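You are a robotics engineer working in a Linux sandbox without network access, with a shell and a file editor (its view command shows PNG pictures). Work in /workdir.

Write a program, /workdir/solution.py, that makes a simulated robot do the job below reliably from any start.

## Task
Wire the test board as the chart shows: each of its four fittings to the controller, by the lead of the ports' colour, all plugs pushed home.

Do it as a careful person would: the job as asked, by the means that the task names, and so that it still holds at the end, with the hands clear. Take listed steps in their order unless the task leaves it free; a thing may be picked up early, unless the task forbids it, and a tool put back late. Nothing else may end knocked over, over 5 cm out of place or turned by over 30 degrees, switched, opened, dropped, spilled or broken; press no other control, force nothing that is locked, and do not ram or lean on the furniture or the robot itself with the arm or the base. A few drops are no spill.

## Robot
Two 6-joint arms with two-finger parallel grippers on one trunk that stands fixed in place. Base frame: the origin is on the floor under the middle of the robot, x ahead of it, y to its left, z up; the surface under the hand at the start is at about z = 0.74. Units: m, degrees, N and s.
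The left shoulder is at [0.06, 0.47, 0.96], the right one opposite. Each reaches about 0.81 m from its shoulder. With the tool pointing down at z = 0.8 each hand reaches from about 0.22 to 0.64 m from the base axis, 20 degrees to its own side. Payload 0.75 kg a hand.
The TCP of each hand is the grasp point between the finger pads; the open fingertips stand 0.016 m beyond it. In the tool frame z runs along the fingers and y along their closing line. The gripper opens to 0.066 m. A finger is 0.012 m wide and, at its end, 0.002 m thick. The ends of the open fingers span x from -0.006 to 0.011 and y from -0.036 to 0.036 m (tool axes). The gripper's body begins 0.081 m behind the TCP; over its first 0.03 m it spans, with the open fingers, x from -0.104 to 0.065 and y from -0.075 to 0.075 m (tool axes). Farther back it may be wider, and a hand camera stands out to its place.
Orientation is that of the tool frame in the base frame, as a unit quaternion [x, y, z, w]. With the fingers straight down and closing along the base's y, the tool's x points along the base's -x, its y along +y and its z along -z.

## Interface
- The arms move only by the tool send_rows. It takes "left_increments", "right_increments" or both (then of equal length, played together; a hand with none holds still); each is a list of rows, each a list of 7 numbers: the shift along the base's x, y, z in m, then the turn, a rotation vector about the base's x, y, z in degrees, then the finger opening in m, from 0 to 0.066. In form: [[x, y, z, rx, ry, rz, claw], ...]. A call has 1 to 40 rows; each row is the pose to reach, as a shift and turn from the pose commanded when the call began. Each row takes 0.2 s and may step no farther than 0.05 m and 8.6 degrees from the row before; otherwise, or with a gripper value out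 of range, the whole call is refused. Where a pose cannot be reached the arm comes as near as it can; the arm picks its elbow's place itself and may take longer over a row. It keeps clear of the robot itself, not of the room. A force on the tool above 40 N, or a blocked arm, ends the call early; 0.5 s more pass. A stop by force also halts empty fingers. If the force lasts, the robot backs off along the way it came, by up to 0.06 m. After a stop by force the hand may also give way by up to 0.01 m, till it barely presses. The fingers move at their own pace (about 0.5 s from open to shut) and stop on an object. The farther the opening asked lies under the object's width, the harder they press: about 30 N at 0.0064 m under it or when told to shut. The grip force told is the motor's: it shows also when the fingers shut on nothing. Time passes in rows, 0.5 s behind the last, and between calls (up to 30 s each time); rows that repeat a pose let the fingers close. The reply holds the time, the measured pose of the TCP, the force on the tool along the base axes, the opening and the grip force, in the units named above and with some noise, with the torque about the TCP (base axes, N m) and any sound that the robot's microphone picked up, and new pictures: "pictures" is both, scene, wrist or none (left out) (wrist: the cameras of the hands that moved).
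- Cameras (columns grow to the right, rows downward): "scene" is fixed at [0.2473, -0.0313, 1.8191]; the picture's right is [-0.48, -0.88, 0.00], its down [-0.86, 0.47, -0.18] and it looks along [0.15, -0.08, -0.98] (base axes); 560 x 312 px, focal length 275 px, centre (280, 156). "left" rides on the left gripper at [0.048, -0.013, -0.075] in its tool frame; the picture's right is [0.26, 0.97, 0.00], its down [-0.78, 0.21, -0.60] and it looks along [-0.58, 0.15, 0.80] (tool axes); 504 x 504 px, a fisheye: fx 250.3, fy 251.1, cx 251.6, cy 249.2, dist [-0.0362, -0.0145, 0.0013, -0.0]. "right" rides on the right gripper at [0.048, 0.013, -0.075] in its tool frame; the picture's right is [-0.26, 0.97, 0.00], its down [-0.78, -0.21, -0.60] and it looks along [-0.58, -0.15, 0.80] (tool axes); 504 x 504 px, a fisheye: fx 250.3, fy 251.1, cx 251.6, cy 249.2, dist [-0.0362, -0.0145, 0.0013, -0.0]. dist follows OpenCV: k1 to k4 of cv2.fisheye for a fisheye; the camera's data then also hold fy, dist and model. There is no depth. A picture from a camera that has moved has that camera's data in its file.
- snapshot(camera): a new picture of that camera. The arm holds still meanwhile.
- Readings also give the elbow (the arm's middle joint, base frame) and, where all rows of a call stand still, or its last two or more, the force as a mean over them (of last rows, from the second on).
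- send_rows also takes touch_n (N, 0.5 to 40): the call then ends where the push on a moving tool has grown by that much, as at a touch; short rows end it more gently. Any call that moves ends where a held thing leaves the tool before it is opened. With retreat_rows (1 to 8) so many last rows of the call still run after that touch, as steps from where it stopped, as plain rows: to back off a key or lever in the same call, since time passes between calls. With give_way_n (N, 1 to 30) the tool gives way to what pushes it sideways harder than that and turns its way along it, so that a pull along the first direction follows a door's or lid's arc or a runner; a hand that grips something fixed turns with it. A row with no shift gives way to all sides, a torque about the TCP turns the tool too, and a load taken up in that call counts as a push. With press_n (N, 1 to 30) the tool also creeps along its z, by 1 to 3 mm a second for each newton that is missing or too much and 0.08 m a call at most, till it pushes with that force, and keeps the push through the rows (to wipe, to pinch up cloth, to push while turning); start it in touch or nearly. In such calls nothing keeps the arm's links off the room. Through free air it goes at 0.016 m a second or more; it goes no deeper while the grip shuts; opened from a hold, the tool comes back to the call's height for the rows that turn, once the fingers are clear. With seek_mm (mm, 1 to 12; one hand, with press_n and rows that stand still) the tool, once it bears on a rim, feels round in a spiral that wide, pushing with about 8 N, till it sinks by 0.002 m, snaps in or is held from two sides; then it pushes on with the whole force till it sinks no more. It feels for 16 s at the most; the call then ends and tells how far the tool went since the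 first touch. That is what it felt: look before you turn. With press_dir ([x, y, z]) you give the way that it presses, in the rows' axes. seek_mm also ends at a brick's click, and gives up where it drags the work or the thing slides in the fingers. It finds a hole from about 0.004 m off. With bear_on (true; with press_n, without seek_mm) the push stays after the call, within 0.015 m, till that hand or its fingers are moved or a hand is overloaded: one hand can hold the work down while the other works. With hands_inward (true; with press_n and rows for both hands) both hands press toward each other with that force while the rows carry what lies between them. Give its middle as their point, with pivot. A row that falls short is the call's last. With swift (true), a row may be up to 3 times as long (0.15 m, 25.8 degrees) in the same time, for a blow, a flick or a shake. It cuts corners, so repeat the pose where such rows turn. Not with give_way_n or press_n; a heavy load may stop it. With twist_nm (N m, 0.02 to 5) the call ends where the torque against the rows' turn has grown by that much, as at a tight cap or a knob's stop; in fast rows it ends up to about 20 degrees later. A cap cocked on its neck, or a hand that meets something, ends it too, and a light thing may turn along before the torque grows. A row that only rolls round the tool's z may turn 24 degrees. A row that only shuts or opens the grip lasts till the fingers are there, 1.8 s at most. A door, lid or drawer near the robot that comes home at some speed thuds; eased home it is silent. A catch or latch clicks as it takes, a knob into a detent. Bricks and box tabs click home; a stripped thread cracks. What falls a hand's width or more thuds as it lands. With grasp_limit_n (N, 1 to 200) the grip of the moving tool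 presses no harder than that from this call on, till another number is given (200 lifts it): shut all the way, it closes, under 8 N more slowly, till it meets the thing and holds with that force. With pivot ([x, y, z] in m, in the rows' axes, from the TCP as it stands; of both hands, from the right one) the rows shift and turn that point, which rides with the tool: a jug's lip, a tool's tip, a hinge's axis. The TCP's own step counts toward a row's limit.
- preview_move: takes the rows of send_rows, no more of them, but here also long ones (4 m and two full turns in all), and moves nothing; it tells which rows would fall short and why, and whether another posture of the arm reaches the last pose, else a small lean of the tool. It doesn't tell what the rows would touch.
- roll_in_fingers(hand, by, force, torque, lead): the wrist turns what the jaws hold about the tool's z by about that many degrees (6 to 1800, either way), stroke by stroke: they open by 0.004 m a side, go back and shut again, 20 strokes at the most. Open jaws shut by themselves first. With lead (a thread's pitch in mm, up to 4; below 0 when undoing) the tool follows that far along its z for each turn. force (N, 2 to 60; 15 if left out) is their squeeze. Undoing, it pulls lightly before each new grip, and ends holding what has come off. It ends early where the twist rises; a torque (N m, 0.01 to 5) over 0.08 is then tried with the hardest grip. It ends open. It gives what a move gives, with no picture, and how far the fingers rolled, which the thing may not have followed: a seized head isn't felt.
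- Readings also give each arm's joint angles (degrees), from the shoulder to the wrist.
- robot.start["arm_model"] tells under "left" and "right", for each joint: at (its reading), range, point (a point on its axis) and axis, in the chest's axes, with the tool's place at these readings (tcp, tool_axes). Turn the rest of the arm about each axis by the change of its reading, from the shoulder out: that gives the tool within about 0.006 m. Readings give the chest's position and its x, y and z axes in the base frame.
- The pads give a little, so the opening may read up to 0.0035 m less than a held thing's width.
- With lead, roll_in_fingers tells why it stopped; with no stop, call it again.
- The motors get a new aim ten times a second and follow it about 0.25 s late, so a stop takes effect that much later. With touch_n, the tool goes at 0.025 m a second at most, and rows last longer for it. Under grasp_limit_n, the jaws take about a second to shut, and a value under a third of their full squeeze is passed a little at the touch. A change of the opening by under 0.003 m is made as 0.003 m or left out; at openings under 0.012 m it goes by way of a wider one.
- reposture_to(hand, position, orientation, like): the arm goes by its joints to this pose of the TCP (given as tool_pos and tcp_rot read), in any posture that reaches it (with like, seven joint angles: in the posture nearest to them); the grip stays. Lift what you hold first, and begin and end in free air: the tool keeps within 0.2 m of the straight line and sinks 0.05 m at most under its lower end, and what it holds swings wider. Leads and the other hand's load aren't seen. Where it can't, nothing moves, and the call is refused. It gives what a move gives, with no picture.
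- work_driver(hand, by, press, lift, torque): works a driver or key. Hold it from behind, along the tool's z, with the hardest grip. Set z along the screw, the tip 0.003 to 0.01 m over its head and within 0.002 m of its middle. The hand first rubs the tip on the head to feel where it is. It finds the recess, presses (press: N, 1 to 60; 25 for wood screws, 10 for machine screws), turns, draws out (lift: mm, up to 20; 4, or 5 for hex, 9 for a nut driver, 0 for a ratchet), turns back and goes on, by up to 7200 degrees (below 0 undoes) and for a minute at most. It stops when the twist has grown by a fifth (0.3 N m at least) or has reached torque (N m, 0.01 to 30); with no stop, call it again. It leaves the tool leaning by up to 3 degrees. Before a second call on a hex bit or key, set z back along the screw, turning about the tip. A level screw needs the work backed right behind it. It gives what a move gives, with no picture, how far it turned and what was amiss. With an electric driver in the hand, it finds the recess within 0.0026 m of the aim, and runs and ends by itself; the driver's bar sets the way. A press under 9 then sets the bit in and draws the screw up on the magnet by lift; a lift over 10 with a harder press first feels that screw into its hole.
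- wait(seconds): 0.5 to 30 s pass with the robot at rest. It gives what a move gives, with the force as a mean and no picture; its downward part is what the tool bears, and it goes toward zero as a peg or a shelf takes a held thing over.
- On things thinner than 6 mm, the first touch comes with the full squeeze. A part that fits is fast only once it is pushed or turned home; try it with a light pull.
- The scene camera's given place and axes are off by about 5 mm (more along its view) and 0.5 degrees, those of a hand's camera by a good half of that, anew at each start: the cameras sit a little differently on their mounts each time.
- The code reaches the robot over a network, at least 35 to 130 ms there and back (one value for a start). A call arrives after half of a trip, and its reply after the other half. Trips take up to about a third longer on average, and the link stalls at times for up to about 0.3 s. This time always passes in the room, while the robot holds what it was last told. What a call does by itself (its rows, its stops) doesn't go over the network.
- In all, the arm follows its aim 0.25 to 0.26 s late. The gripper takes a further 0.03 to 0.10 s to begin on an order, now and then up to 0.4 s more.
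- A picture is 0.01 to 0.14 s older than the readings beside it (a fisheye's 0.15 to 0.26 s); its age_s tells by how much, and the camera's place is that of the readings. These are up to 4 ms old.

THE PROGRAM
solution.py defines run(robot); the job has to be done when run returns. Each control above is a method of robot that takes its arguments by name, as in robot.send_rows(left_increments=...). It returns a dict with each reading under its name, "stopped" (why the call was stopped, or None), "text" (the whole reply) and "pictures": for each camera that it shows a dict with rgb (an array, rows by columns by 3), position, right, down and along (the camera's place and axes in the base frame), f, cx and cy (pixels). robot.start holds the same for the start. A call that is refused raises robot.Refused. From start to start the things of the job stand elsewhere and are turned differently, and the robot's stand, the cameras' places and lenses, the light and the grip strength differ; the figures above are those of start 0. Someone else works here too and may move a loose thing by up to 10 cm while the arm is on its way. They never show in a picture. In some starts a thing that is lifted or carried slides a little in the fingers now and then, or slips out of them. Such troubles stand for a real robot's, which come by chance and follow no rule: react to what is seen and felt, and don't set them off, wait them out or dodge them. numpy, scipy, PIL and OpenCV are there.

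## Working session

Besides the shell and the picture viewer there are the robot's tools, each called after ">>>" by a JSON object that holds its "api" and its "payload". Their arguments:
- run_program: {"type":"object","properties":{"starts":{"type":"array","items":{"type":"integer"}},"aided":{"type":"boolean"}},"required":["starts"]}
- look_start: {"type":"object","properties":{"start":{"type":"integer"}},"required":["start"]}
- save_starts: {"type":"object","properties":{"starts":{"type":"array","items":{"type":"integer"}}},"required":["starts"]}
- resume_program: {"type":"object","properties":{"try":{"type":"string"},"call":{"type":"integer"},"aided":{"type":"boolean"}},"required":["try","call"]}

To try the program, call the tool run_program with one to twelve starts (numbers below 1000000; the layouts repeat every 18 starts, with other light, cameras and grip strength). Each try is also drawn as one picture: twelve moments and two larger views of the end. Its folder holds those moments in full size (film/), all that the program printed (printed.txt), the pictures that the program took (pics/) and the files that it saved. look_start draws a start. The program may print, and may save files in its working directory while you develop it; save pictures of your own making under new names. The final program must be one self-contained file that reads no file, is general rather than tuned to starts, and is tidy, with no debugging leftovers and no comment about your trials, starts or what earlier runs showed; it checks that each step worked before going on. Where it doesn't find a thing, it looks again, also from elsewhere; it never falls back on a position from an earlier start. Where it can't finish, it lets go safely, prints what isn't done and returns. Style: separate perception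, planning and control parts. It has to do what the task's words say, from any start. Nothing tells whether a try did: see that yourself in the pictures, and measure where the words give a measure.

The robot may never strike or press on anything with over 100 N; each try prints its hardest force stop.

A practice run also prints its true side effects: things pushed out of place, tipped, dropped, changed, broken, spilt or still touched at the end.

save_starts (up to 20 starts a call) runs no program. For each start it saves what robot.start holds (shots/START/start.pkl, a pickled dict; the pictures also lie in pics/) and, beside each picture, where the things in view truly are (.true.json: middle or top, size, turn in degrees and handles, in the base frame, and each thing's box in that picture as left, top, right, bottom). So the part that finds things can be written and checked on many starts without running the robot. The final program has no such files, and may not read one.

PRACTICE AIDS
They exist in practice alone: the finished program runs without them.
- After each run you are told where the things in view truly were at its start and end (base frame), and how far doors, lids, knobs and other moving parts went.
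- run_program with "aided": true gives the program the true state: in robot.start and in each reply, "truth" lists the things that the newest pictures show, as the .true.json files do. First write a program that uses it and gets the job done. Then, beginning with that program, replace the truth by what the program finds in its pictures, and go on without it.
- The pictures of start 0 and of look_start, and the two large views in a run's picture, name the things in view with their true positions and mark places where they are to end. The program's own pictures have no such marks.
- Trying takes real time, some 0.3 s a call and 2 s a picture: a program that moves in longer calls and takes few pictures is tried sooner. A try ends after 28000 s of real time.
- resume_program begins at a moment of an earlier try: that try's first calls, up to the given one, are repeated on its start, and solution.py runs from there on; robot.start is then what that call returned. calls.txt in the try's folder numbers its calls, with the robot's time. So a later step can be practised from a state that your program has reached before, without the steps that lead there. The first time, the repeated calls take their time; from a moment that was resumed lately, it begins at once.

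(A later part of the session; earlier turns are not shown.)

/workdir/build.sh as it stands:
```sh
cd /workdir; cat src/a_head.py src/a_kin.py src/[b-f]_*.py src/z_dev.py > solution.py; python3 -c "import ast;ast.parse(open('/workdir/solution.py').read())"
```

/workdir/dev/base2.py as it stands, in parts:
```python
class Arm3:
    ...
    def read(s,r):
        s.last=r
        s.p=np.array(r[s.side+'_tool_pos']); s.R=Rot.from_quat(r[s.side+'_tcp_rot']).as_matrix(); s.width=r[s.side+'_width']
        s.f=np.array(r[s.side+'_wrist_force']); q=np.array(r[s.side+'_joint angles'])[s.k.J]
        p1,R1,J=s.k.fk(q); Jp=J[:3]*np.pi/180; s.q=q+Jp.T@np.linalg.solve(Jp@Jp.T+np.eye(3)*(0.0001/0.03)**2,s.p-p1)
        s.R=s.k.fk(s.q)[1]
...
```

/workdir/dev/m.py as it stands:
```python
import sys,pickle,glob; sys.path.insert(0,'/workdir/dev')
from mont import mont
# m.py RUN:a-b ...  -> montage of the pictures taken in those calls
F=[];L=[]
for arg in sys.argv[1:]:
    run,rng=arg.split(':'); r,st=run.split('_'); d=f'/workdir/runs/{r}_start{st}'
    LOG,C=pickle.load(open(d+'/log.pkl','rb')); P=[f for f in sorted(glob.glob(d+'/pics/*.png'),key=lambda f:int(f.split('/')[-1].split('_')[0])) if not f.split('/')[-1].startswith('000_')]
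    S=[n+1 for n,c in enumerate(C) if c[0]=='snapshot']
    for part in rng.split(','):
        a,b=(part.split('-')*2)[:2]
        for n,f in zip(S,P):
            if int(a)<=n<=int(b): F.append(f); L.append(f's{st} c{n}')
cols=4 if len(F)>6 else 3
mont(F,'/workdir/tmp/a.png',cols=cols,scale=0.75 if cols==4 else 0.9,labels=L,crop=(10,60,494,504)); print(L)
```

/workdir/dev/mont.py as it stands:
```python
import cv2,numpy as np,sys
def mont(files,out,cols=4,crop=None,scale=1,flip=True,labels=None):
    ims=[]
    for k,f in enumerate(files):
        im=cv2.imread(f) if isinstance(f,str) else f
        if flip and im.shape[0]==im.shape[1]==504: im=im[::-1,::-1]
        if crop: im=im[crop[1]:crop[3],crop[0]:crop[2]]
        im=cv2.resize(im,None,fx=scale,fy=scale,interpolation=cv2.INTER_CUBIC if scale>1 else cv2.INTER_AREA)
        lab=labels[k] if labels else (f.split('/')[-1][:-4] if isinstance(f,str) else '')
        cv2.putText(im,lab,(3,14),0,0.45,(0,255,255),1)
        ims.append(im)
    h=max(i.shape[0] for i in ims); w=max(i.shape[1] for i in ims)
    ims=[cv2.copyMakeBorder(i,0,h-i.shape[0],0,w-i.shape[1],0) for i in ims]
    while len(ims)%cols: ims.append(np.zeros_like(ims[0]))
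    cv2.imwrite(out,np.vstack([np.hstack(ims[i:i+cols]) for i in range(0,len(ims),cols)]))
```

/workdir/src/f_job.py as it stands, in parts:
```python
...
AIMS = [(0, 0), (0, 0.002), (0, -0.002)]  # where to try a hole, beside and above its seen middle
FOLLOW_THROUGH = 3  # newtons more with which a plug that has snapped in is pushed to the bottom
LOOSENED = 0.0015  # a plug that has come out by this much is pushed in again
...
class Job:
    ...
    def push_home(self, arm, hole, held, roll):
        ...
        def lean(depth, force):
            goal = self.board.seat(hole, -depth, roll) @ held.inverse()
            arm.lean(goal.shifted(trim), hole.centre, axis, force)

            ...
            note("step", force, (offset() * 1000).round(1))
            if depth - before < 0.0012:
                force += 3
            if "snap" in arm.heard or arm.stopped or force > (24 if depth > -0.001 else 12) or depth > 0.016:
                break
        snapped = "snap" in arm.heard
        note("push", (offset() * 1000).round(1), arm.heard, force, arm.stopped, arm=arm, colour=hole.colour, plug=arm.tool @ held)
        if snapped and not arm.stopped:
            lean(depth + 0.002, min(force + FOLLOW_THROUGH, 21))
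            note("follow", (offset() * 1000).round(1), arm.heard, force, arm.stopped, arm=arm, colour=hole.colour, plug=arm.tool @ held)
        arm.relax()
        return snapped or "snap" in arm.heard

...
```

```bash
cd /workdir && python3 dev/s.py 039; python3 dev/s.py 039 398 422; grep -h "push\|follow" runs/039_start39[89]/notes.txt | cut -c1-120 | head -40
```

```text
039_start398 477 |b~ h |g +15 h |r +15 |r~ h |y +12 |y +15 |g~ h |b +15 |b +15 |r +15 |g DRAW@337(green 6.7 5.0 0.106 10) HEARD@345(pop) b:BARE |b +12 |g TRACKED@406(green 0.824 0.571) DRAW@406(green 4.5 2.4 0.088 0) h |g +15 END@477(8 ) ## 
039_start399 425 |g~ h |b +12 |b~ h |r +12 h |r~ h |g +12 |y +15 |y +15 |b +15 |r DRAW@319(red 9.6 5.0 0.07 20) h |r PROPPED@340(red 0.926 [0.395, 0.203, 0.753]) +15 |g +15 END@425(8 ) ## 
039_start422 479 |g~ h? h |y +15 |y +15 |r +12 |g~ h? h? h? h? SS |b +21 |b +12 |g DRAW@279(green 3.9 2.2 0.088 10) h |g DRAW@300(green 6.0 1.2 0.064 10) h |g +15 |g DRAW@360(green 3.1 1.0 0.052 0) h |g +12 |r TRACKED@419(red 0.0 0.0) MOVED@419(red) |r +12 END@479(8 ) ## 
039_start429 395 |r~ h |b +15 |b +12 |g DRAW@141(green 4.0 4.5 0.065 10) +15 h |y +12 h |y +12 |r +12 |r +9 |g +12 END@395(8 ) ## 
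039_start430 475 |g~ h? h? h |g +12 |r +15 r:2.2 h |r~ h |b +15 |y +15 y:1.4 h |y DRAW@236(yellow 6.2 1.3 0.058 0) h |y +15 |b +15 |g +12 |r DRAW@378(red 18.5 7.9 0.04 10) h |r h? h |r +12 END@475(8 ) ## 
039_start442 525 |g~ h? h |r~ h |y +15 |y +12 |g +12 h |g~ DRAW@195(green 5.8 8.2 0.058 10) h |r~ h? h? h? h? S |r~ h? h |r +15 |g~ h |b +15 |g~ h |b +15 |r +12 |g +15 END@525(8 ) ## 
039_start398 477 
  22 b501,-320,0>-243 r20 c10~ LAY@34([0.451, -0.229, 0.747] -1.343) h 
  42 g482,-101,8>-352 r25 c1 +15 g:-1.8 h 
  81 r420,23,-30>-27 l30 c4 +15 r:0.9 
  117 r462,79,22>250 l30 c1~ LAY@128([0.48, 0.101, 0.747] -0.993) h 
  136 y469,184,-38>24 l20 c4 +12 y:-0.7 
  169 y503,224,34>140 l25 c0 +15 y:-1.1 
  204 g447,-124,51>-76 r20 c4~ LAY@216([0.43, -0.174, 0.747] -0.984) h 
  224 b452,-226,6>-125 r20 c2 +15 b:-1.5 
  261 b475,-251,-63>-240 r25 c0 +15 b:-1.0 
  296 r483,108,29>251 l25 c0 +15 r:0.6 
  333 g459,-120,46>-75 r20 c2 DRAW@337(green 6.7 5.0 0.106 10) CORDW@344(0.003) HEARD@345(pop) LAY@345([0.456, -0.173, 0.747] -0.926) b:BARE b:-0.9 g:-1.8 r:0.5 y:-1.2 y:-0.8 r:0.6 
  366 b514,-173,7>-125 r25 c0 +12 b:-1.6 
  403 g426,-165,38>-75 r15 c2 TRACKED@406(green 0.824 0.571) DRAW@406(green 4.5 2.4 0.088 0) CORDW@413(0.002) LAY@414([0.456, -0.173, 0.747] -0.918) h 
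  422 g411,-209,35>-75 r10 c3 +15 g:-0.1 g:-0.1 b:-1.2 b:-0.8 g:-1.6 r:0.4 y:-1.2 y:-0.8 r:0.8 END@477(8 ) ## 
039_start422 479 KNOT@24(rg 4 -1 -1 4) 
  24 g395,-46,-4>-11 r20 c12~ LAY@36([0.352, -0.011, 0.747] 0.361) h? h KNOT@48(rg 3 -1 0 0) 
  48 y448,287,40>89 l25 c0 +15 y:-1.7 KNOT@87(rg 3 -1 0 0) 
  87 y411,330,52>204 l25 c0 +15 y:0.2 KNOT@125(rg 3 -1 0 0) 
  125 r397,14,42>39 r25 c2 +12 r:-2.0 KNOT@165(rg 3 1 0 4) 
  165 g393,-92,-39>-287 r30 c5~ LAY@177([0.354, -0.137, 0.747] 0.296) h? h? h? h? SS KNOT@197(rg 4 0 0 0) 
  197 b409,-156,1>-61 r25 c0 +21 b:0.6 KNOT@237(rg 4 0 0 0) 
  237 b416,-202,-23>-176 r25 c0 +12 b:-1.3 KNOT@275(rg 4 0 0 0) 
  275 g465,18,-4>-11 l30 c1 DRAW@279(green 3.9 2.2 0.088 10) CORDW@285(0.003) LAY@286([0.384, -0.012, 0.747] 0.316) h NOTRACE@296(('red', 'green')) 
  296 g385,-2,11>-11 r25 c0 DRAW@300(green 6.0 1.2 0.064 10) CORDW@307(0.002) LAY@308([0.409, -0.012, 0.747] 0.315) h NOTRACE@318(('red', 'green')) 
  318 g407,-11,9>-11 r25 c0 +15 g:-2.0 NOTRACE@357(('red', 'green')) 
  357 g335,-100,-128>-287 r15 c8 DRAW@360(green 3.1 1.0 0.052 0) CORDW@366(0.002) LAY@367([0.409, -0.125, 0.747] 0.319) h NOTRACE@377(('red', 'green')) 
  377 g376,-141,-107>-287 r20 c0 +12 g:-0.5 KNOT@415(rg 0 0 0 0) 
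  415 r374,118,45>314 l20 c0 TRACKED@419(red 0.0 0.0) MOVED@419(red) KNOT@423(rg 0 0 0 0) 
  423 r351,61,83>314 l15 c1 +12 r:-0.9 r:-1.0 y:0.0 y:-1.4 r:-1.1 g:-1.1 b:0.4 b:-1.0 g:-0.7 END@479(8 ) ## 
72 push [10.7 -0.6  0.1] snap 15 None true [0.529, -0.34, 0.779] yaw 0.0 tilt 90 est-true [ -6.6 -12.5  -0.3]
73 follow [11.2 -0.8 -0.6]  15 None true [0.529, -0.34, 0.779] yaw 0.0 tilt 90 est-true [ -6.  -12.7  -0.8]
110 push [ 6.6 -0.6  0.1] snap 15 None true [0.529, -0.015, 0.778] yaw 0.0 tilt 94 est-true [ -3.4 -10.8   0.6]
111 follow [ 7.3 -1.  -0.1]  15 None true [0.529, -0.015, 0.778] yaw 0.0 tilt 93 est-true [ -2.7 -11.3   0.5]
162 push [ 8.2 -1.1  0.5] snap 12 None true [0.529, 0.035, 0.779] yaw 0.0 tilt 91 est-true [ -2.3 -10.5   0.1]
163 follow [ 8.1 -0.6  0.6]  12 stopped in row 3 (left hand): the force on the tool passed its limit at 40 N (the readin
197 push [ 8.4 -0.7  0.5] snap 15 None true [0.529, 0.15, 0.779] yaw 0.0 tilt 90 est-true [  0.1 -10.    0.4]
198 follow [ 8.5 -0.8  0.4]  15 None true [0.529, 0.15, 0.779] yaw 0.0 tilt 90 est-true [  0.2 -10.2   0.4]
254 push [10.2 -1.4 -0.3] snap 15 None true [0.529, -0.115, 0.779] yaw 0.0 tilt 90 est-true [ -2.7 -11.2  -0.3]
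255 follow [10.5 -1.3 -0.4]  15 None true [0.529, -0.115, 0.779] yaw 0.0 tilt 90 est-true [ -2.4 -11.3  -0.4]
289 push [10.1 -1.3 -0.7] snap 15 None true [0.529, -0.23, 0.778] yaw 0.0 tilt 92 est-true [ -4.4 -10.8  -0. ]
290 follow [10.5 -1.4 -0.9]  15 None true [0.529, -0.23, 0.779] yaw 0.0 tilt 91 est-true [ -4. -11.  -1.]
326 push [ 8.5 -0.6 -0.4] snap 15 None true [0.529, 0.26, 0.778] yaw 0.0 tilt 93 est-true [ 2.6 -8.9  0.6]
327 follow [ 8.8 -0.7 -0.6]  15 None true [0.529, 0.26, 0.778] yaw 0.0 tilt 93 est-true [ 3.  -9.1  0.5]
396 push [11.3 -1.2 -0.8] snap 12 None true [0.529, -0.115, 0.779] yaw -1.0 tilt 91 est-true [ -1.2 -10.8  -1.2]
397 follow [12.2 -1.5 -1.2]  12 None true [0.529, -0.115, 0.779] yaw 0.0 tilt 90 est-true [ -0.4 -11.1  -1.4]
452 push [ 9.5 -0.8 -0.7] snap 15 None true [0.529, -0.065, 0.778] yaw 0.0 tilt 92 est-true [ -1.2 -10.4  -0. ]
453 follow [ 9.9 -1.1 -0.9]  15 None true [0.529, -0.065, 0.778] yaw 0.0 tilt 92 est-true [ -0.8 -10.8  -0.2]
93 push [ 7.2 -0.2  0.4] snap 12 None true [0.479, 0.035, 0.778] yaw 1.0 tilt 92 est-true [ 6.8 -7.2  0.8]
94 follow [ 7.6 -0.1  0.3]  12 None true [0.479, 0.035, 0.778] yaw 0.0 tilt 92 est-true [ 7.2 -7.   0.8]
147 push [ 6.8 -0.6  0.2] snap 12 None true [0.478, 0.411, 0.778] yaw -1.0 tilt 92 est-true [13.1 -6.7  2.9]
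148 follow [ 8.1 -0.7 -0.4]  12 None true [0.479, 0.41, 0.778] yaw -1.0 tilt 91 est-true [13.3 -5.9  2.5]
201 push [ 7.5 -0.2  0.2] snap 12 None true [0.478, -0.19, 0.778] yaw 0.0 tilt 92 est-true [ 5.3 -6.4  1.3]
202 follow [ 8.2 -0.3  0.1]  12 None true [0.479, -0.19, 0.778] yaw 0.0 tilt 91 est-true [ 5.  -6.5  1.3]
237 push [ 8.2 -1.3  0.4] snap 15 None true [0.479, 0.185, 0.779] yaw 0.0 tilt 90 est-true [10.5 -6.8  1. ]
238 follow [ 8.4 -1.9  0.1]  15 None true [0.479, 0.185, 0.779] yaw 0.0 tilt 90 est-true [10.7 -7.3  0.8]
273 push [ 8.4 -0.8 -0. ] snap 15 None true [0.479, 0.3, 0.779] yaw -1.0 tilt 90 est-true [12.8 -6.4  1.3]
274 follow [ 8.5 -1.2 -0.3]  15 None true [0.479, 0.3, 0.779] yaw 0.0 tilt 90 est-true [12.9 -6.9  1.1]
308 push [7.6 0.  0.1] snap 15 None true [0.479, -0.08, 0.779] yaw 0.0 tilt 91 est-true [ 6.9 -7.1  0.3]
309 follow [ 7.9  0.1 -0.1]  15 None true [0.479, -0.08, 0.779] yaw -1.0 tilt 91 est-true [ 7.2 -6.9  0.1]
363 push [ 8.1 -1.7  0.1] snap 15 None true [0.479, 0.135, 0.778] yaw 0.0 tilt 93 est-true [10.2 -7.9  1.2]
364 follow [ 8.3 -2.3 -0. ]  15 None true [0.479, 0.135, 0.778] yaw 0.0 tilt 93 est-true [10.4 -8.4  1.1]
400 push [ 7.6 -1.8  0.5] snap 15 None true [0.479, 0.085, 0.779] yaw -1.0 tilt 90 est-true [ 9.6 -7.6  0.7]
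401 follow [ 8.  -2.5  0.4]  15 None true [0.479, 0.085, 0.779] yaw 0.0 tilt 90 est-true [10.  -8.4  0.8]
```

```bash
cd /workdir && python3 - <<'E'
import pickle,glob,numpy as np
for d in sorted(glob.glob('runs/039*')):
    LOG,C=pickle.load(open(d+'/log.pkl','rb'))
    out=[]
    for e in LOG:
        if e['tag']=='follow':
            n=e['n']; s=e['side']
            f=[np.linalg.norm(C[k][2][s+'_wrist_force']) for k in (n-3,n-2,n-1,n)]
            out.append('%d:%s'%(e['a'][2],'/'.join('%d'%x for x in f)))
            if e['a'][3]: print(e['a'][3])
    print(d[-3:],' '.join(out))
E
```

```text
stopped in row 3 (left hand): the force on the tool passed its limit at 40 N (the readings are from after the stop); the commanded pose is now the measured one
398 15:20/20/30/4 15:23/20/36/5 12:31/30/7/7 15:24/22/33/4 15:22/29/35/4 15:24/20/36/4 15:23/19/32/1 12:23/12/27/2 15:30/26/38/3
399 12:21/16/31/6 12:19/15/28/5 12:17/15/25/2 15:25/23/36/3 15:22/20/31/2 15:18/18/31/4 15:17/24/31/2 15:24/21/34/3
422 15:22/20/35/3 15:23/22/32/6 12:26/21/35/5 21:27/31/30/5 12:15/20/26/1 15:25/22/33/2 12:19/17/29/4 12:15/17/28/2
429 15:21/23/36/5 12:19/19/31/4 15:28/29/27/8 12:16/24/31/6 12:19/15/32/1 12:27/19/36/8 9:22/16/25/2 12:18/18/28/3
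430 12:27/19/33/7 15:25/21/34/1 15:22/23/38/1 15:19/20/33/3 15:23/18/32/1 15:18/18/31/4 12:22/17/29/1 12:21/25/36/10
442 15:27/28/35/7 12:16/15/20/3 12:19/15/25/1 15:25/20/32/1 15:23/21/32/1 15:18/21/33/5 12:19/15/27/3 15:25/19/32/3
```

```bash
cd /workdir && python3 dev/m.py 039_422:165,197,237,275,296,318,357,377,415,423,470-479
```

```text
['s422 c165', 's422 c197', 's422 c237', 's422 c275', 's422 c296', 's422 c318', 's422 c357', 's422 c377', 's422 c415', 's422 c423', 's422 c470', 's422 c472', 's422 c474', 's422 c476', 's422 c478']
```

View /workdir/tmp/a.png

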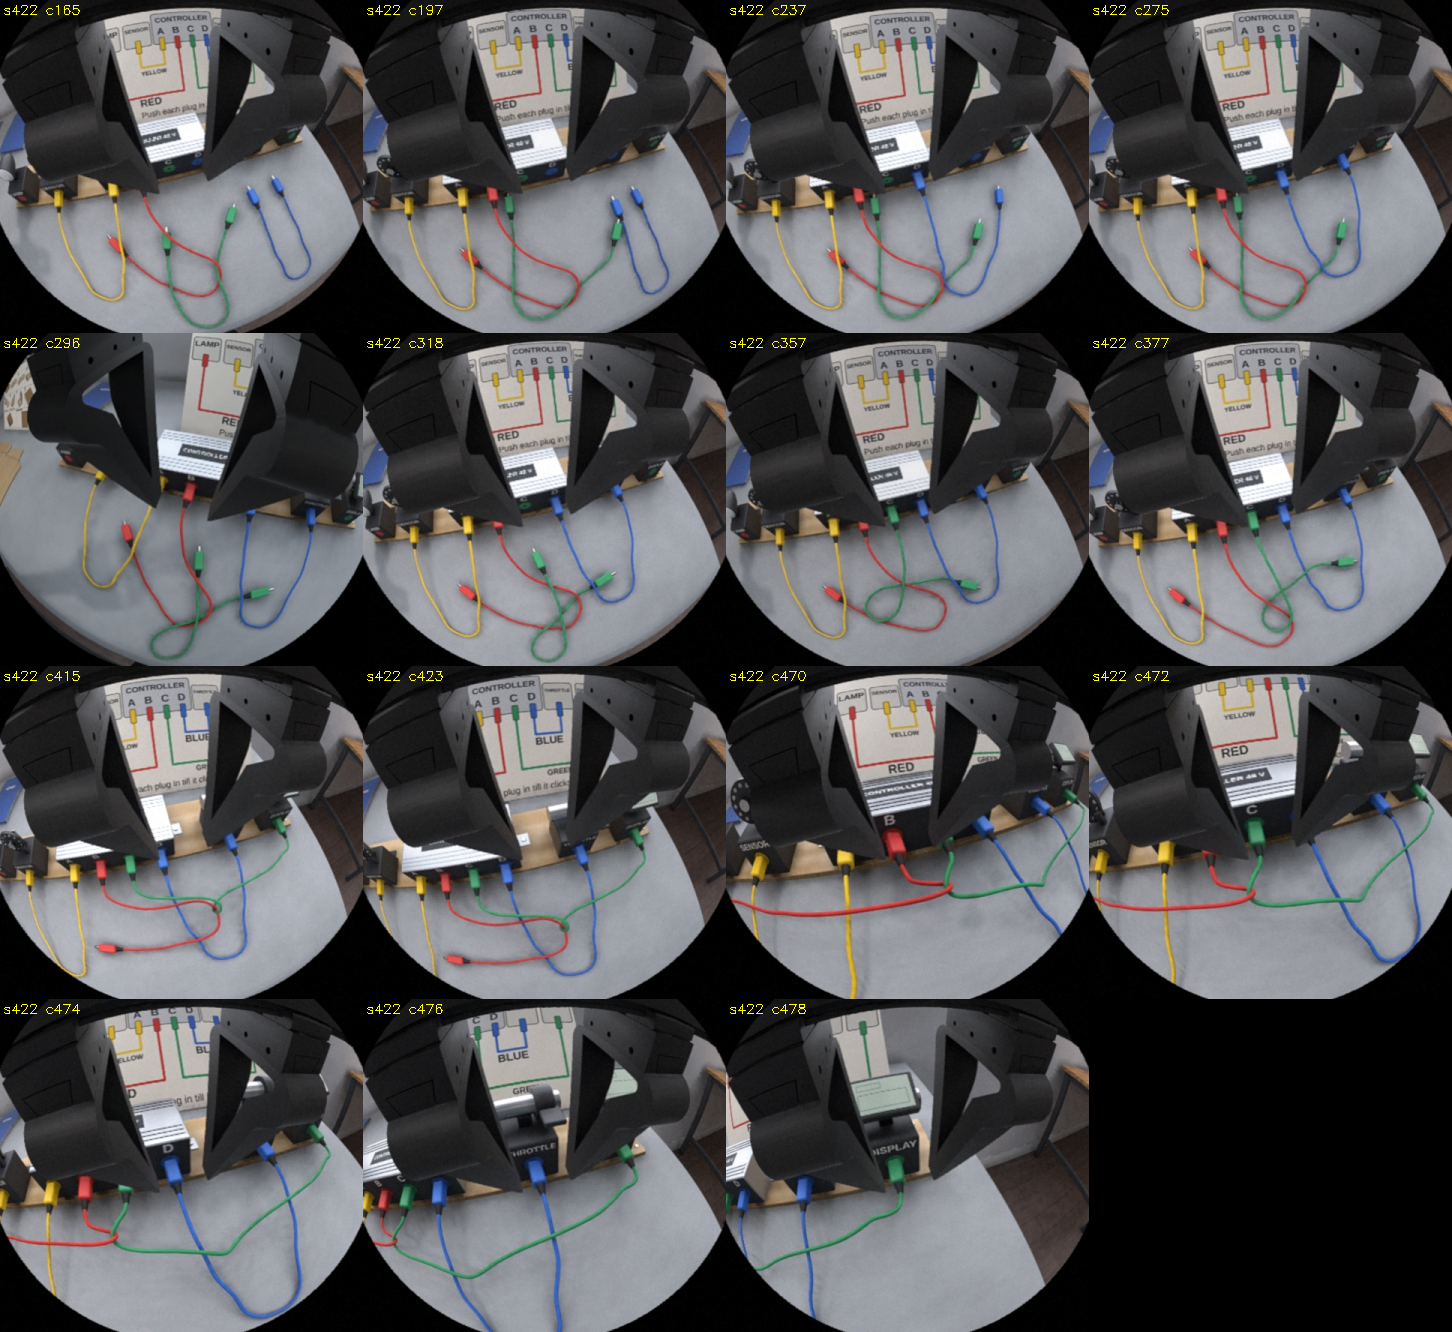

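```bash
cd /workdir && python3 - <<'E'
p='src/f_job.py'; s=open(p).read()
s=s.replace("lean(depth + 0.002, min(force + FOLLOW_THROUGH, 21))","lean(depth + 0.002, FOLLOW_THROUGH * force)")
s=s.replace("FOLLOW_THROUGH = 3  # newtons more with which a plug that has snapped in is pushed to the bottom","FOLLOW_THROUGH = 0.8  # share of the force that made a plug snap in, with which it is then pushed to the bottom")
open(p,'w').write(s)
E
sh build.sh
```

```text
(no output)
```

```bash
cd /workdir && python3 release.py && cp solution.py tmp/release_040.py && md5sum solution.py && grep -n "open(\|pickle\|truth\|print(" solution.py; ls runs | sed 's/.*start//' | sort -n | uniq | tr '\n' ' '; ls shots | sort -n | tr '\n' ' '
```

```text
1809 lines False
aebf6d302f18eb20781793f13b51f2ce  solution.py
1800:                print(f"Not done: the {colour} lead is plugged in at {count} of its 2 ends.")
1802:            print("Not done: all plugs are in, but not all could be confirmed to be home.")
1804:            print(f"The last setback: {trouble}.")
0 1 2 3 4 5 6 7 8 9 10 11 12 13 14 15 16 17 26 28 33 34 36 37 38 39 40 41 43 45 47 48 49 50 53 54 56 57 58 59 61 62 64 65 68 69 70 100 101 102 103 104 105 106 107 108 219 226 257 398 399 404 406 411 412 422 424 429 430 442 0 1 2 3 4 5 6 7 8 9 10 11 12 13 14 15 16 17 105 200 201 202 203 204 205 206 207 208 209 210 211 212 213 214 215 216 217 218 219 220 221 222 223 224 225 226 227 228 229 230 231 232 233 234 235 236 237 238 239 240 241 242 243 244 245 246 247 248 249 250 251 252 253 254 255 256 257 258 259 260 261 262 263 264 265 266 267 268 269 270 271 272 273 274 275 276 277 278 279 280 281 282 283 284 285 286 287 288 289 290 291 292 293 294 295 296 297 298 
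```

>>> {"api": "run_program", "payload": {"starts": [306,307,308,309,310,311,312,313,314]}}

```text
start 306: the program ran to its end; ended at 484 s after 351 calls; force stops 0; side effects: none; picture: runs/040_start306/film.png
truly, at the start (base frame, m): red lead middle [0.363, 0.045, 0.743]; red plug middle [0.473, 0.09, 0.747], turned -82.0 degrees; red plug middle [0.481, 0.03, 0.747], turned -82.0 degrees; yellow lead middle [0.379, 0.177, 0.743]; yellow plug middle [0.497, 0.188, 0.747], turned -99.0 degrees; yellow plug middle [0.488, 0.128, 0.747], turned -99.0 degrees; blue lead middle [0.349, -0.213, 0.743]; blue plug middle [0.451, -0.273, 0.747], turned -106.0 degrees; blue plug middle [0.468, -0.216, 0.747], turned -106.0 degrees; green lead middle [0.324, -0.087, 0.743]; green plug middle [0.417, -0.161, 0.747], turned -114.0 degrees; green plug middle [0.441, -0.107, 0.747], turned -114.0 degrees; brown box lid flap middle [0.425, 0.533, 0.741], turned to 0.0 degrees (shut 90.0, open 0.0)
truly, at the end (base frame, m): red lead middle [0.441, 0.122, 0.764]; red plug middle [0.529, 0.26, 0.778], turned -90.0 degrees; red plug middle [0.529, -0.015, 0.778], turned -90.0 degrees; yellow lead middle [0.418, 0.093, 0.759]; yellow plug middle [0.529, 0.15, 0.779], turned -90.0 degrees; yellow plug middle [0.529, 0.035, 0.779], turned -90.0 degrees; blue lead middle [0.418, -0.173, 0.759]; blue plug middle [0.529, -0.23, 0.779], turned -90.0 degrees; blue plug middle [0.529, -0.115, 0.779], turned -90.0 degrees; green lead middle [0.442, -0.201, 0.765]; green plug middle [0.529, -0.34, 0.779], turned -90.0 degrees; green plug middle [0.529, -0.065, 0.779], turned -90.0 degrees; brown box lid flap middle [0.425, 0.533, 0.741], turned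 to 0.0 degrees (shut 90.0, open 0.0); brown box lid middle [0.425, 0.634, 0.741], turned to 0.0 degrees (shut 90.0, open 0.0); brown box left lid wing middle [0.536, 0.631, 0.741], turned to 0.0 degrees (shut 90.0, open 0.0); brown box back wall middle [0.425, 0.74, 0.741], turned to -0.0 degrees (shut 90.0, open 0.0)
truly, parts that move: brown box lid flap turns from 90 (shut) to 0 (open) degrees: 0 at the start, 0 to 0 on the way, 0 at the end; brown box right lid wing turns from 90 (shut) to 0 (open) degrees: 0 at the start, 0 to 0 on the way, 0 at the end; brown box lid turns from 90 (shut) to 0 (open) degrees: 0 at the start, 0 to 0 on the way, 0 at the end; brown box left lid wing turns from 90 (shut) to 0 (open) degrees: 0 at the start, 0 to 0 on the way, 0 at the end; brown box right back ear turns from 90 (shut) to 0 (open) degrees: 0 at the start, 0 to 0 on the way, 0 at the end; brown box back wall turns from 90 (shut) to 0 (open) degrees: -0 at the start, -0 to -0 on the way, -0 at the end

start 307: the program ran to its end; ended at 519 s after 372 calls; force stops 0; side effects: none; picture: runs/040_start307/film.png
truly, at the start (base frame, m): red lead middle [0.36, 0.094, 0.743]; red plug middle [0.472, 0.132, 0.747], turned -86.0 degrees; red plug middle [0.476, 0.072, 0.747], turned -86.0 degrees; yellow lead middle [0.352, 0.202, 0.743]; yellow plug middle [0.442, 0.279, 0.747], turned -64.0 degrees; yellow plug middle [0.468, 0.225, 0.747], turned -64.0 degrees; blue lead middle [0.387, -0.114, 0.743]; blue plug middle [0.496, -0.16, 0.747], turned -98.0 degrees; blue plug middle [0.505, -0.101, 0.747], turned -98.0 degrees; green lead middle [0.297, -0.018, 0.743]; green plug middle [0.416, -0.019, 0.747], turned -76.0 degrees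; green plug middle [0.402, 0.039, 0.747], turned -76.0 degrees; brown box lid flap middle [0.425, 0.633, 0.741], turned to 0.0 degrees (shut 90.0, open 0.0)
truly, at the end (base frame, m): red lead middle [0.441, 0.222, 0.765]; red plug middle [0.529, 0.36, 0.779], turned -90.0 degrees; red plug middle [0.529, 0.085, 0.778], turned -90.0 degrees; yellow lead middle [0.418, 0.191, 0.757]; yellow plug middle [0.529, 0.25, 0.778], turned -90.0 degrees; yellow plug middle [0.529, 0.135, 0.778], turned -90.0 degrees; blue lead middle [0.418, -0.071, 0.758]; blue plug middle [0.529, -0.13, 0.779], turned -90.0 degrees; blue plug middle [0.529, -0.015, 0.778], turned -90.0 degrees; green lead middle [0.442, -0.102, 0.766]; green plug middle [0.529, -0.24, 0.779], turned -90.0 degrees; green plug middle [0.529, 0.035, 0.779], turned -90.0 degrees; brown box lid flap middle [0.425, 0.633, 0.741], turned to 0.0 degrees (shut 90.0, open 0.0); brown box lid middle [0.425, 0.734, 0.741], turned to 0.0 degrees (shut 90.0, open 0.0)
truly, parts that move: brown box lid flap turns from 90 (shut) to 0 (open) degrees: 0 at the start, 0 to 0 on the way, 0 at the end; brown box right lid wing turns from 90 (shut) to 0 (open) degrees: 0 at the start, 0 to 0 on the way, 0 at the end; brown box lid turns from 90 (shut) to 0 (open) degrees: 0 at the start, 0 to 0 on the way, 0 at the end; brown box left lid wing turns from 90 (shut) to 0 (open) degrees: 0 at the start, 0 to 0 on the way, 0 at the end

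start 308: the program ran to its end; ended at 566 s after 397 calls; force stops 0; side effects: none; picture: runs/040_start308/film.png
truly, at the start (base frame, m): red lead middle [0.334, 0.115, 0.743]; red plug middle [0.449, 0.086, 0.747], turned -119.0 degrees; red plug middle [0.421, 0.033, 0.747], turned -119.0 degrees; yellow lead middle [0.389, 0.281, 0.743]; yellow plug middle [0.502, 0.243, 0.747], turned -123.0 degrees; yellow plug middle [0.469, 0.193, 0.747], turned -123.0 degrees; blue lead middle [0.395, -0.283, 0.743]; blue plug middle [0.511, -0.307, 0.747], turned -87.0 degrees; blue plug middle [0.508, -0.248, 0.747], turned -87.0 degrees; green lead middle [0.381, -0.07, 0.743]; green plug middle [0.499, -0.086, 0.747], turned -83.0 degrees; green plug middle [0.492, -0.027, 0.747], turned -83.0 degrees
truly, at the end (base frame, m): red lead middle [0.441, 0.122, 0.764]; red plug middle [0.529, 0.26, 0.778], turned -90.0 degrees; red plug middle [0.529, -0.015, 0.778], turned -90.0 degrees; yellow lead middle [0.418, 0.093, 0.76]; yellow plug middle [0.529, 0.15, 0.779], turned -90.0 degrees; yellow plug middle [0.529, 0.035, 0.779], turned -90.0 degrees; blue lead middle [0.418, -0.171, 0.758]; blue plug middle [0.529, -0.23, 0.778], turned -90.0 degrees; blue plug middle [0.529, -0.115, 0.779], turned -90.0 degrees; green lead middle [0.441, -0.202, 0.766]; green plug middle [0.529, -0.34, 0.779], turned -91.0 degrees; green plug middle [0.529, -0.065, 0.779], turned -90.0 degrees; brown box lid flap middle [0.425, 0.533, 0.741], turned to 0.0 degrees (shut 90.0, open 0.0); brown box right lid wing middle [0.314, 0.631, 0.741], turned to 0.0 degrees (shut 90.0, open 0.0); brown box lid middle [0.425, 0.634, 0.741], turned to 0.0 degrees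 (shut 90.0, open 0.0); brown box right back ear middle [0.304, 0.741, 0.741], turned to 0.0 degrees (shut 90.0, open 0.0)
truly, parts that move: brown box lid flap turns from 90 (shut) to 0 (open) degrees: 0 at the start, 0 to 0 on the way, 0 at the end; brown box right lid wing turns from 90 (shut) to 0 (open) degrees: 0 at the start, 0 to 0 on the way, 0 at the end; brown box lid turns from 90 (shut) to 0 (open) degrees: 0 at the start, 0 to 0 on the way, 0 at the end; brown box left lid wing turns from 90 (shut) to 0 (open) degrees: 0 at the start, 0 to 0 on the way, 0 at the end; brown box right back ear turns from 90 (shut) to 0 (open) degrees: 0 at the start, 0 to 0 on the way, 0 at the end

start 309: the program ran to its end; ended at 761 s after 517 calls; force stops 0; side effects: none; picture: runs/040_start309/film.png
truly, at the start (base frame, m): red lead middle [0.324, 0.167, 0.743]; red plug middle [0.442, 0.167, 0.747], turned -105.0 degrees; red plug middle [0.427, 0.109, 0.747], turned -105.0 degrees; yellow lead middle [0.323, 0.35, 0.743]; yellow plug middle [0.442, 0.358, 0.747], turned -101.0 degrees; yellow plug middle [0.43, 0.299, 0.747], turned -101.0 degrees; blue lead middle [0.303, -0.155, 0.743]; blue plug middle [0.41, -0.205, 0.747], turned -100.0 degrees; blue plug middle [0.421, -0.146, 0.747], turned -100.0 degrees; green lead middle [0.34, -0.064, 0.743]; green plug middle [0.457, -0.048, 0.747], turned -68.0 degrees; green plug middle [0.434, 0.007, 0.747], turned -68.0 degrees; wiring chart middle [0.769, 0.168, 0.873], turned -98.0 degrees
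truly, at the end (base frame, m): red lead middle [0.39, 0.27, 0.765]; red plug middle [0.479, 0.41, 0.778], turned -89.0 degrees; red plug middle [0.479, 0.135, 0.778], turned -91.0 degrees; yellow lead middle [0.368, 0.245, 0.758]; yellow plug middle [0.479, 0.3, 0.778], turned -90.0 degrees; yellow plug middle [0.479, 0.185, 0.779], turned -90.0 degrees; blue lead middle [0.368, -0.023, 0.76]; blue plug middle [0.479, -0.08, 0.779], turned -90.0 degrees; blue plug middle [0.479, 0.035, 0.779], turned -90.0 degrees; green lead middle [0.392, -0.051, 0.764]; green plug middle [0.479, -0.19, 0.778], turned -90.0 degrees; green plug middle [0.479, 0.085, 0.779], turned -90.0 degrees; brown box lid flap middle [0.375, 0.683, 0.741], turned to 0.0 degrees (shut 90.0, open 0.0); brown box right lid wing middle [0.264, 0.781, 0.741], turned to 0.0 degrees (shut 90.0, open 0.0); brown box lid middle [0.375, 0.785, 0.741], turned to 0.0 degrees (shut 90.0, open 0.0)
truly, parts that move: brown box lid flap turns from 90 (shut) to 0 (open) degrees: 0 at the start, 0 to 0 on the way, 0 at the end; brown box right lid wing turns from 90 (shut) to 0 (open) degrees: 0 at the start, 0 to 0 on the way, 0 at the end; brown box lid turns from 90 (shut) to 0 (open) degrees: 0 at the start, 0 to 0 on the way, 0 at the end; brown box left lid wing turns from 90 (shut) to 0 (open) degrees: 0 at the start, 0 to 0 on the way, 0 at the end

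start 310: the program ran to its end; ended at 598 s after 393 calls; force stops 0; side effects: none; picture: runs/040_start310/film.png
truly, at the start (base frame, m): red lead middle [0.344, 0.084, 0.743]; red plug middle [0.433, 0.161, 0.747], turned -64.0 degrees; red plug middle [0.46, 0.107, 0.747], turned -64.0 degrees; yellow lead middle [0.283, 0.256, 0.743]; yellow plug middle [0.401, 0.273, 0.747], turned -96.0 degrees; yellow plug middle [0.394, 0.213, 0.747], turned -96.0 degrees; blue lead middle [0.319, -0.255, 0.743]; blue plug middle [0.431, -0.215, 0.747], turned -56.0 degrees; blue plug middle [0.397, -0.165, 0.747], turned -56.0 degrees; green lead middle [0.343, -0.062, 0.743]; green plug middle [0.454, -0.021, 0.747], turned -55.0 degrees; green plug middle [0.419, 0.028, 0.747], turned -55.0 degrees
truly, at the end (base frame, m): red lead middle [0.392, 0.172, 0.763]; red plug middle [0.479, 0.31, 0.778], turned -90.0 degrees; red plug middle [0.479, 0.035, 0.779], turned -90.0 degrees; yellow lead middle [0.368, 0.144, 0.759]; yellow plug middle [0.479, 0.2, 0.779], turned -90.0 degrees; yellow plug middle [0.479, 0.085, 0.779], turned -90.0 degrees; blue lead middle [0.368, -0.121, 0.757]; blue plug middle [0.479, -0.18, 0.778], turned -90.0 degrees; blue plug middle [0.479, -0.065, 0.779], turned -90.0 degrees; green lead middle [0.392, -0.152, 0.765]; green plug middle [0.479, -0.29, 0.779], turned -90.0 degrees; green plug middle [0.479, -0.015, 0.778], turned -90.0 degrees; brown box lid flap middle [0.375, 0.583, 0.741], turned to 0.0 degrees (shut 90.0, open 0.0); brown box lid middle [0.375, 0.684, 0.741], turned to 0.0 degrees (shut 90.0, open 0.0); brown box left lid wing middle [0.486, 0.681, 0.741], turned to 0.0 degrees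 (shut 90.0, open 0.0)
truly, parts that move: brown box lid flap turns from 90 (shut) to 0 (open) degrees: 0 at the start, 0 to 0 on the way, 0 at the end; brown box lid turns from 90 (shut) to 0 (open) degrees: 0 at the start, 0 to 0 on the way, 0 at the end; brown box right lid wing turns from 90 (shut) to 0 (open) degrees: 0 at the start, 0 to 0 on the way, 0 at the end; brown box left lid wing turns from 90 (shut) to 0 (open) degrees: 0 at the start, 0 to 0 on the way, 0 at the end; brown box back wall turns from 90 (shut) to 0 (open) degrees: -0 at the start, -0 to -0 on the way, -0 at the end

start 311: the program ran to its end; ended at 563 s after 376 calls; force stops 0; side effects: none; picture: runs/040_start311/film.png
truly, at the start (base frame, m): red lead middle [0.321, -0.08, 0.743]; red plug middle [0.433, -0.04, 0.747], turned -85.0 degrees; red plug middle [0.438, -0.1, 0.747], turned -85.0 degrees; yellow lead middle [0.337, 0.141, 0.743]; yellow plug middle [0.452, 0.111, 0.747], turned -119.0 degrees; yellow plug middle [0.423, 0.059, 0.747], turned -119.0 degrees; blue lead middle [0.331, -0.313, 0.743]; blue plug middle [0.439, -0.364, 0.747], turned -101.0 degrees; blue plug middle [0.45, -0.305, 0.747], turned -101.0 degrees; green lead middle [0.322, -0.229, 0.743]; green plug middle [0.44, -0.237, 0.747], turned -79.0 degrees; green plug middle [0.429, -0.178, 0.747], turned -79.0 degrees; wiring chart middle [0.729, -0.142, 0.873], turned -92.0 degrees
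truly, at the end (base frame, m): red lead middle [0.391, 0.073, 0.766]; red plug middle [0.479, 0.21, 0.779], turned -90.0 degrees; red plug middle [0.479, -0.065, 0.78], turned -91.0 degrees; yellow lead middle [0.368, 0.044, 0.758]; yellow plug middle [0.479, 0.1, 0.778], turned -90.0 degrees; yellow plug middle [0.479, -0.015, 0.779], turned -90.0 degrees; blue lead middle [0.368, -0.224, 0.759]; blue plug middle [0.479, -0.28, 0.779], turned -90.0 degrees; blue plug middle [0.479, -0.165, 0.779], turned -90.0 degrees; green lead middle [0.392, -0.251, 0.765]; green plug middle [0.479, -0.39, 0.78], turned -91.0 degrees; green plug middle [0.479, -0.115, 0.779], turned -90.0 degrees; brown box lid flap middle [0.375, 0.483, 0.741], turned to 0.0 degrees (shut 90.0, open 0.0); brown box right lid wing middle [0.264, 0.581, 0.741], turned to 0.0 degrees (shut 90.0, open 0.0); brown box lid middle [0.375, 0.584, 0.741], turned to 0.0 degrees (shut 90.0, open 0.0); brown box left lid wing middle [0.486, 0.581, 0.741], turned to 0.0 degrees (shut 90.0, open 0.0)
truly, parts that move: brown box lid flap turns from 90 (shut) to 0 (open) degrees: 0 at the start, 0 to 0 on the way, 0 at the end; brown box lid turns from 90 (shut) to 0 (open) degrees: 0 at the start, 0 to 0 on the way, 0 at the end; brown box right lid wing turns from 90 (shut) to 0 (open) degrees: 0 at the start, 0 to 0 on the way, 0 at the end; brown box left lid wing turns from 90 (shut) to 0 (open) degrees: 0 at the start, 0 to 0 on the way, 0 at the end

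start 312: the program ran to its end; ended at 621 s after 414 calls; force stops 0; side effects: none; picture: runs/040_start312/film.png
truly, at the start (base frame, m): red lead middle [0.351, -0.05, 0.743]; red plug middle [0.45, 0.015, 0.747], turned -72.0 degrees; red plug middle [0.469, -0.042, 0.747], turned -72.0 degrees; yellow lead middle [0.32, 0.228, 0.743]; yellow plug middle [0.434, 0.261, 0.747], turned -89.0 degrees; yellow plug middle [0.436, 0.201, 0.747], turned -89.0 degrees; blue lead middle [0.273, -0.25, 0.743]; blue plug middle [0.391, -0.267, 0.747], turned -84.0 degrees; blue plug middle [0.385, -0.208, 0.747], turned -84.0 degrees; green lead middle [0.288, -0.103, 0.744]; green plug middle [0.406, -0.101, 0.747], turned -74.0 degrees; green plug middle [0.39, -0.043, 0.747], turned -75.0 degrees
truly, at the end (base frame, m): red lead middle [0.442, 0.122, 0.759]; red plug middle [0.529, 0.26, 0.778], turned -89.0 degrees; red plug middle [0.529, -0.015, 0.778], turned -90.0 degrees; yellow lead middle [0.458, 0.028, 0.767]; yellow plug middle [0.529, 0.149, 0.779], turned -86.0 degrees; yellow plug middle [0.529, 0.034, 0.779], turned -87.0 degrees; blue lead middle [0.418, -0.173, 0.758]; blue plug middle [0.529, -0.23, 0.779], turned -90.0 degrees; blue plug middle [0.529, -0.115, 0.779], turned -90.0 degrees; green lead middle [0.455, -0.183, 0.765]; green plug middle [0.529, -0.34, 0.778], turned -91.0 degrees; green plug middle [0.529, -0.065, 0.779], turned -90.0 degrees; brown box lid flap middle [0.425, 0.533, 0.741], turned to 0.0 degrees (shut 90.0, open 0.0); brown box lid middle [0.425, 0.634, 0.741], turned to 0.0 degrees (shut 90.0, open 0.0); brown box left lid wing middle [0.536, 0.631, 0.741], turned to 0.0 degrees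 (shut 90.0, open 0.0); brown box back wall middle [0.425, 0.74, 0.741], turned to -0.0 degrees (shut 90.0, open 0.0)
truly, parts that move: brown box lid flap turns from 90 (shut) to 0 (open) degrees: 0 at the start, 0 to 0 on the way, 0 at the end; brown box right lid wing turns from 90 (shut) to 0 (open) degrees: 0 at the start, 0 to 0 on the way, 0 at the end; brown box lid turns from 90 (shut) to 0 (open) degrees: 0 at the start, 0 to 0 on the way, 0 at the end; brown box left lid wing turns from 90 (shut) to 0 (open) degrees: 0 at the start, 0 to 0 on the way, 0 at the end; brown box back wall turns from 90 (shut) to 0 (open) degrees: -0 at the start, -0 to -0 on the way, -0 at the end; brown box right back ear turns from 90 (shut) to 0 (open) degrees: 0 at the start, 0 to 0 on the way, 0 at the end

start 313: the program ran to its end; ended at 473 s after 346 calls; force stops 0; side effects: none; picture: runs/040_start313/film.png
truly, at the start (base frame, m): red lead middle [0.289, 0.185, 0.743]; red plug middle [0.406, 0.204, 0.747], turned -95.0 degrees; red plug middle [0.401, 0.144, 0.747], turned -95.0 degrees; yellow lead middle [0.32, 0.422, 0.743]; yellow plug middle [0.438, 0.41, 0.747], turned -111.0 degrees; yellow plug middle [0.417, 0.354, 0.747], turned -111.0 degrees; blue lead middle [0.302, -0.129, 0.743]; blue plug middle [0.399, -0.198, 0.747], turned -111.0 degrees; blue plug middle [0.421, -0.142, 0.747], turned -111.0 degrees; green lead middle [0.302, 0.028, 0.743]; green plug middle [0.409, -0.023, 0.747], turned -101.0 degrees; green plug middle [0.421, 0.036, 0.747], turned -101.0 degrees
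truly, at the end (base frame, m): red lead middle [0.391, 0.272, 0.764]; red plug middle [0.479, 0.41, 0.778], turned -90.0 degrees; red plug middle [0.479, 0.135, 0.779], turned -90.0 degrees; yellow lead middle [0.368, 0.244, 0.759]; yellow plug middle [0.479, 0.3, 0.779], turned -90.0 degrees; yellow plug middle [0.479, 0.185, 0.779], turned -90.0 degrees; blue lead middle [0.368, -0.022, 0.758]; blue plug middle [0.479, -0.08, 0.778], turned -90.0 degrees; blue plug middle [0.479, 0.035, 0.779], turned -90.0 degrees; green lead middle [0.392, -0.052, 0.763]; green plug middle [0.479, -0.19, 0.779], turned -90.0 degrees; green plug middle [0.479, 0.085, 0.778], turned -89.0 degrees; brown box lid flap middle [0.375, 0.683, 0.741], turned to 0.0 degrees (shut 90.0, open 0.0); brown box right lid wing middle [0.264, 0.781, 0.741], turned to 0.0 degrees (shut 90.0, open 0.0); brown box lid middle [0.375, 0.784, 0.741], turned to 0.0 degrees (shut 90.0, open 0.0)
truly, parts that move: brown box lid flap turns from 90 (shut) to 0 (open) degrees: 0 at the start, 0 to 0 on the way, 0 at the end; brown box right lid wing turns from 90 (shut) to 0 (open) degrees: 0 at the start, 0 to 0 on the way, 0 at the end; brown box lid turns from 90 (shut) to 0 (open) degrees: 0 at the start, 0 to 0 on the way, 0 at the end; brown box left lid wing turns from 90 (shut) to 0 (open) degrees: 0 at the start, 0 to 0 on the way, 0 at the end

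start 314: the program ran to its end; ended at 1008 s after 650 calls; force stops 1, the hardest at 40 N; side effects: none; picture: runs/040_start314/film.png
truly, at the start (base frame, m): red lead middle [0.292, -0.03, 0.744]; red plug middle [0.366, 0.063, 0.747], turned -55.0 degrees; red plug middle [0.402, 0.014, 0.747], turned -54.0 degrees; yellow lead middle [0.342, 0.233, 0.743]; yellow plug middle [0.413, 0.329, 0.747], turned -51.0 degrees; yellow plug middle [0.45, 0.282, 0.747], turned -51.0 degrees; blue lead middle [0.296, -0.182, 0.743]; blue plug middle [0.412, -0.208, 0.747], turned -88.0 degrees; blue plug middle [0.41, -0.148, 0.747], turned -88.0 degrees; green lead middle [0.275, -0.058, 0.746]; green plug middle [0.381, -0.105, 0.747], turned -98.0 degrees; green plug middle [0.395, -0.049, 0.747], turned -95.0 degrees; wiring chart middle [0.74, -0.113, 0.873], turned -92.0 degrees
truly, at the end (base frame, m): red lead middle [0.414, 0.147, 0.771]; red plug middle [0.479, 0.31, 0.779], turned -89.0 degrees; red plug middle [0.479, 0.034, 0.779], turned -87.0 degrees; yellow lead middle [0.368, 0.136, 0.76]; yellow plug middle [0.479, 0.2, 0.779], turned -89.0 degrees; yellow plug middle [0.479, 0.085, 0.779], turned -90.0 degrees; blue lead middle [0.424, -0.134, 0.77]; blue plug middle [0.479, -0.18, 0.778], turned -91.0 degrees; blue plug middle [0.479, -0.066, 0.778], turned -88.0 degrees; green lead middle [0.424, -0.122, 0.771]; green plug middle [0.479, -0.289, 0.779], turned -92.0 degrees; green plug middle [0.479, -0.015, 0.779], turned -90.0 degrees; brown box lid flap middle [0.375, 0.583, 0.741], turned to 0.0 degrees (shut 90.0, open 0.0); brown box right lid wing middle [0.264, 0.681, 0.741], turned to 0.0 degrees (shut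 90.0, open 0.0); brown box lid middle [0.375, 0.684, 0.741], turned to 0.0 degrees (shut 90.0, open 0.0); brown box left lid wing middle [0.486, 0.681, 0.741], turned to 0.0 degrees (shut 90.0, open 0.0)
truly, parts that move: brown box lid flap turns from 90 (shut) to 0 (open) degrees: 0 at the start, 0 to 0 on the way, 0 at the end; brown box lid turns from 90 (shut) to 0 (open) degrees: 0 at the start, 0 to 0 on the way, 0 at the end; brown box right lid wing turns from 90 (shut) to 0 (open) degrees: 0 at the start, 0 to 0 on the way, 0 at the end; brown box left lid wing turns from 90 (shut) to 0 (open) degrees: 0 at the start, 0 to 0 on the way, 0 at the end; brown box right back ear turns from 90 (shut) to 0 (open) degrees: 0 at the start, 0 to 0 on the way, 0 at the end
```

```bash
cd /workdir; for d in runs/040*; do echo $d $(cat $d/printed.txt | tr '\n' ' ' | cut -c1-200) $(ls $d/pics/*.png | wc -l); done; head -30 runs/040_start314/calls.txt | cut -c1-200; grep -n -i "pop\|thud\|stop\|heard" runs/040_start3*/calls.txt | cut -c1-220 | head -30; cat dev/mm.py; ls runs/040_start314
```

```text
runs/040_start306 74
runs/040_start307 83
runs/040_start308 90
runs/040_start309 114
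runs/040_start310 90
runs/040_start311 86
runs/040_start312 95
runs/040_start313 74
runs/040_start314 137
1 3.0 s send_rows
2 6.1 s send_rows
3 6.1 s snapshot
4 8.2 s send_rows
5 8.2 s snapshot
6 10.9 s send_rows
7 11.0 s snapshot
8 13.4 s send_rows
9 13.5 s snapshot
10 15.7 s send_rows
11 15.8 s snapshot
12 20.2 s send_rows
13 21.8 s send_rows
14 21.9 s snapshot
15 24.1 s send_rows
16 24.2 s snapshot
17 27.0 s send_rows
18 27.0 s snapshot
19 29.9 s send_rows
20 29.9 s snapshot
21 32.1 s send_rows
22 32.2 s snapshot
23 44.8 s send_rows
24 44.9 s snapshot
25 50.6 s send_rows
26 51.8 s send_rows
27 51.9 s snapshot
28 54.9 s send_rows
29 55.0 s snapshot
30 57.0 s send_rows
import sys,glob; sys.path.insert(0,'/workdir/dev')
from mont import mont
# mm.py RUN_START a-b,c  -> montage by file number
r,st=sys.argv[1].split('_'); d=f'/workdir/runs/{r}_start{st}'
P=sorted(glob.glob(d+'/pics/*.png')); F=[]
for part in sys.argv[2].split(','):
    a,b=(part.split('-')*2)[:2]; F+=[f for f in P if int(a)<=int(f.split('/')[-1].split('_')[0])<=int(b)]
cols=5 if len(F)>12 else 4 if len(F)>6 else 3
mont(F,'/workdir/tmp/a.png',cols=cols,scale={5:0.6,4:0.75,3:0.9}[cols],crop=(10,60,494,504)); print(len(F))
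calls.txt
film
film.png
pics
printed.txt
solution.py
```

```bash
cd /workdir && python3 - <<'E'
import glob,json,numpy as np
# overview pictures (camera high) of start 314
out=[]
for f in sorted(glob.glob('runs/040_start314/pics/*.json')):
    j=json.load(open(f)); p=j.get('position')
    if p and p[2]>1.03 and 'scene' not in f: out.append(f.split('/')[-1][:3])
print(','.join(out))
open('tmp/list','w').write(','.join(out[2:]))
E
python3 dev/mm.py 040_314 $(cat tmp/list)
```

```text
000,000,030,059,088,132,174,199,241,264,304,345,387,476,483,502,524,539,560,597,605,628,651
21
```

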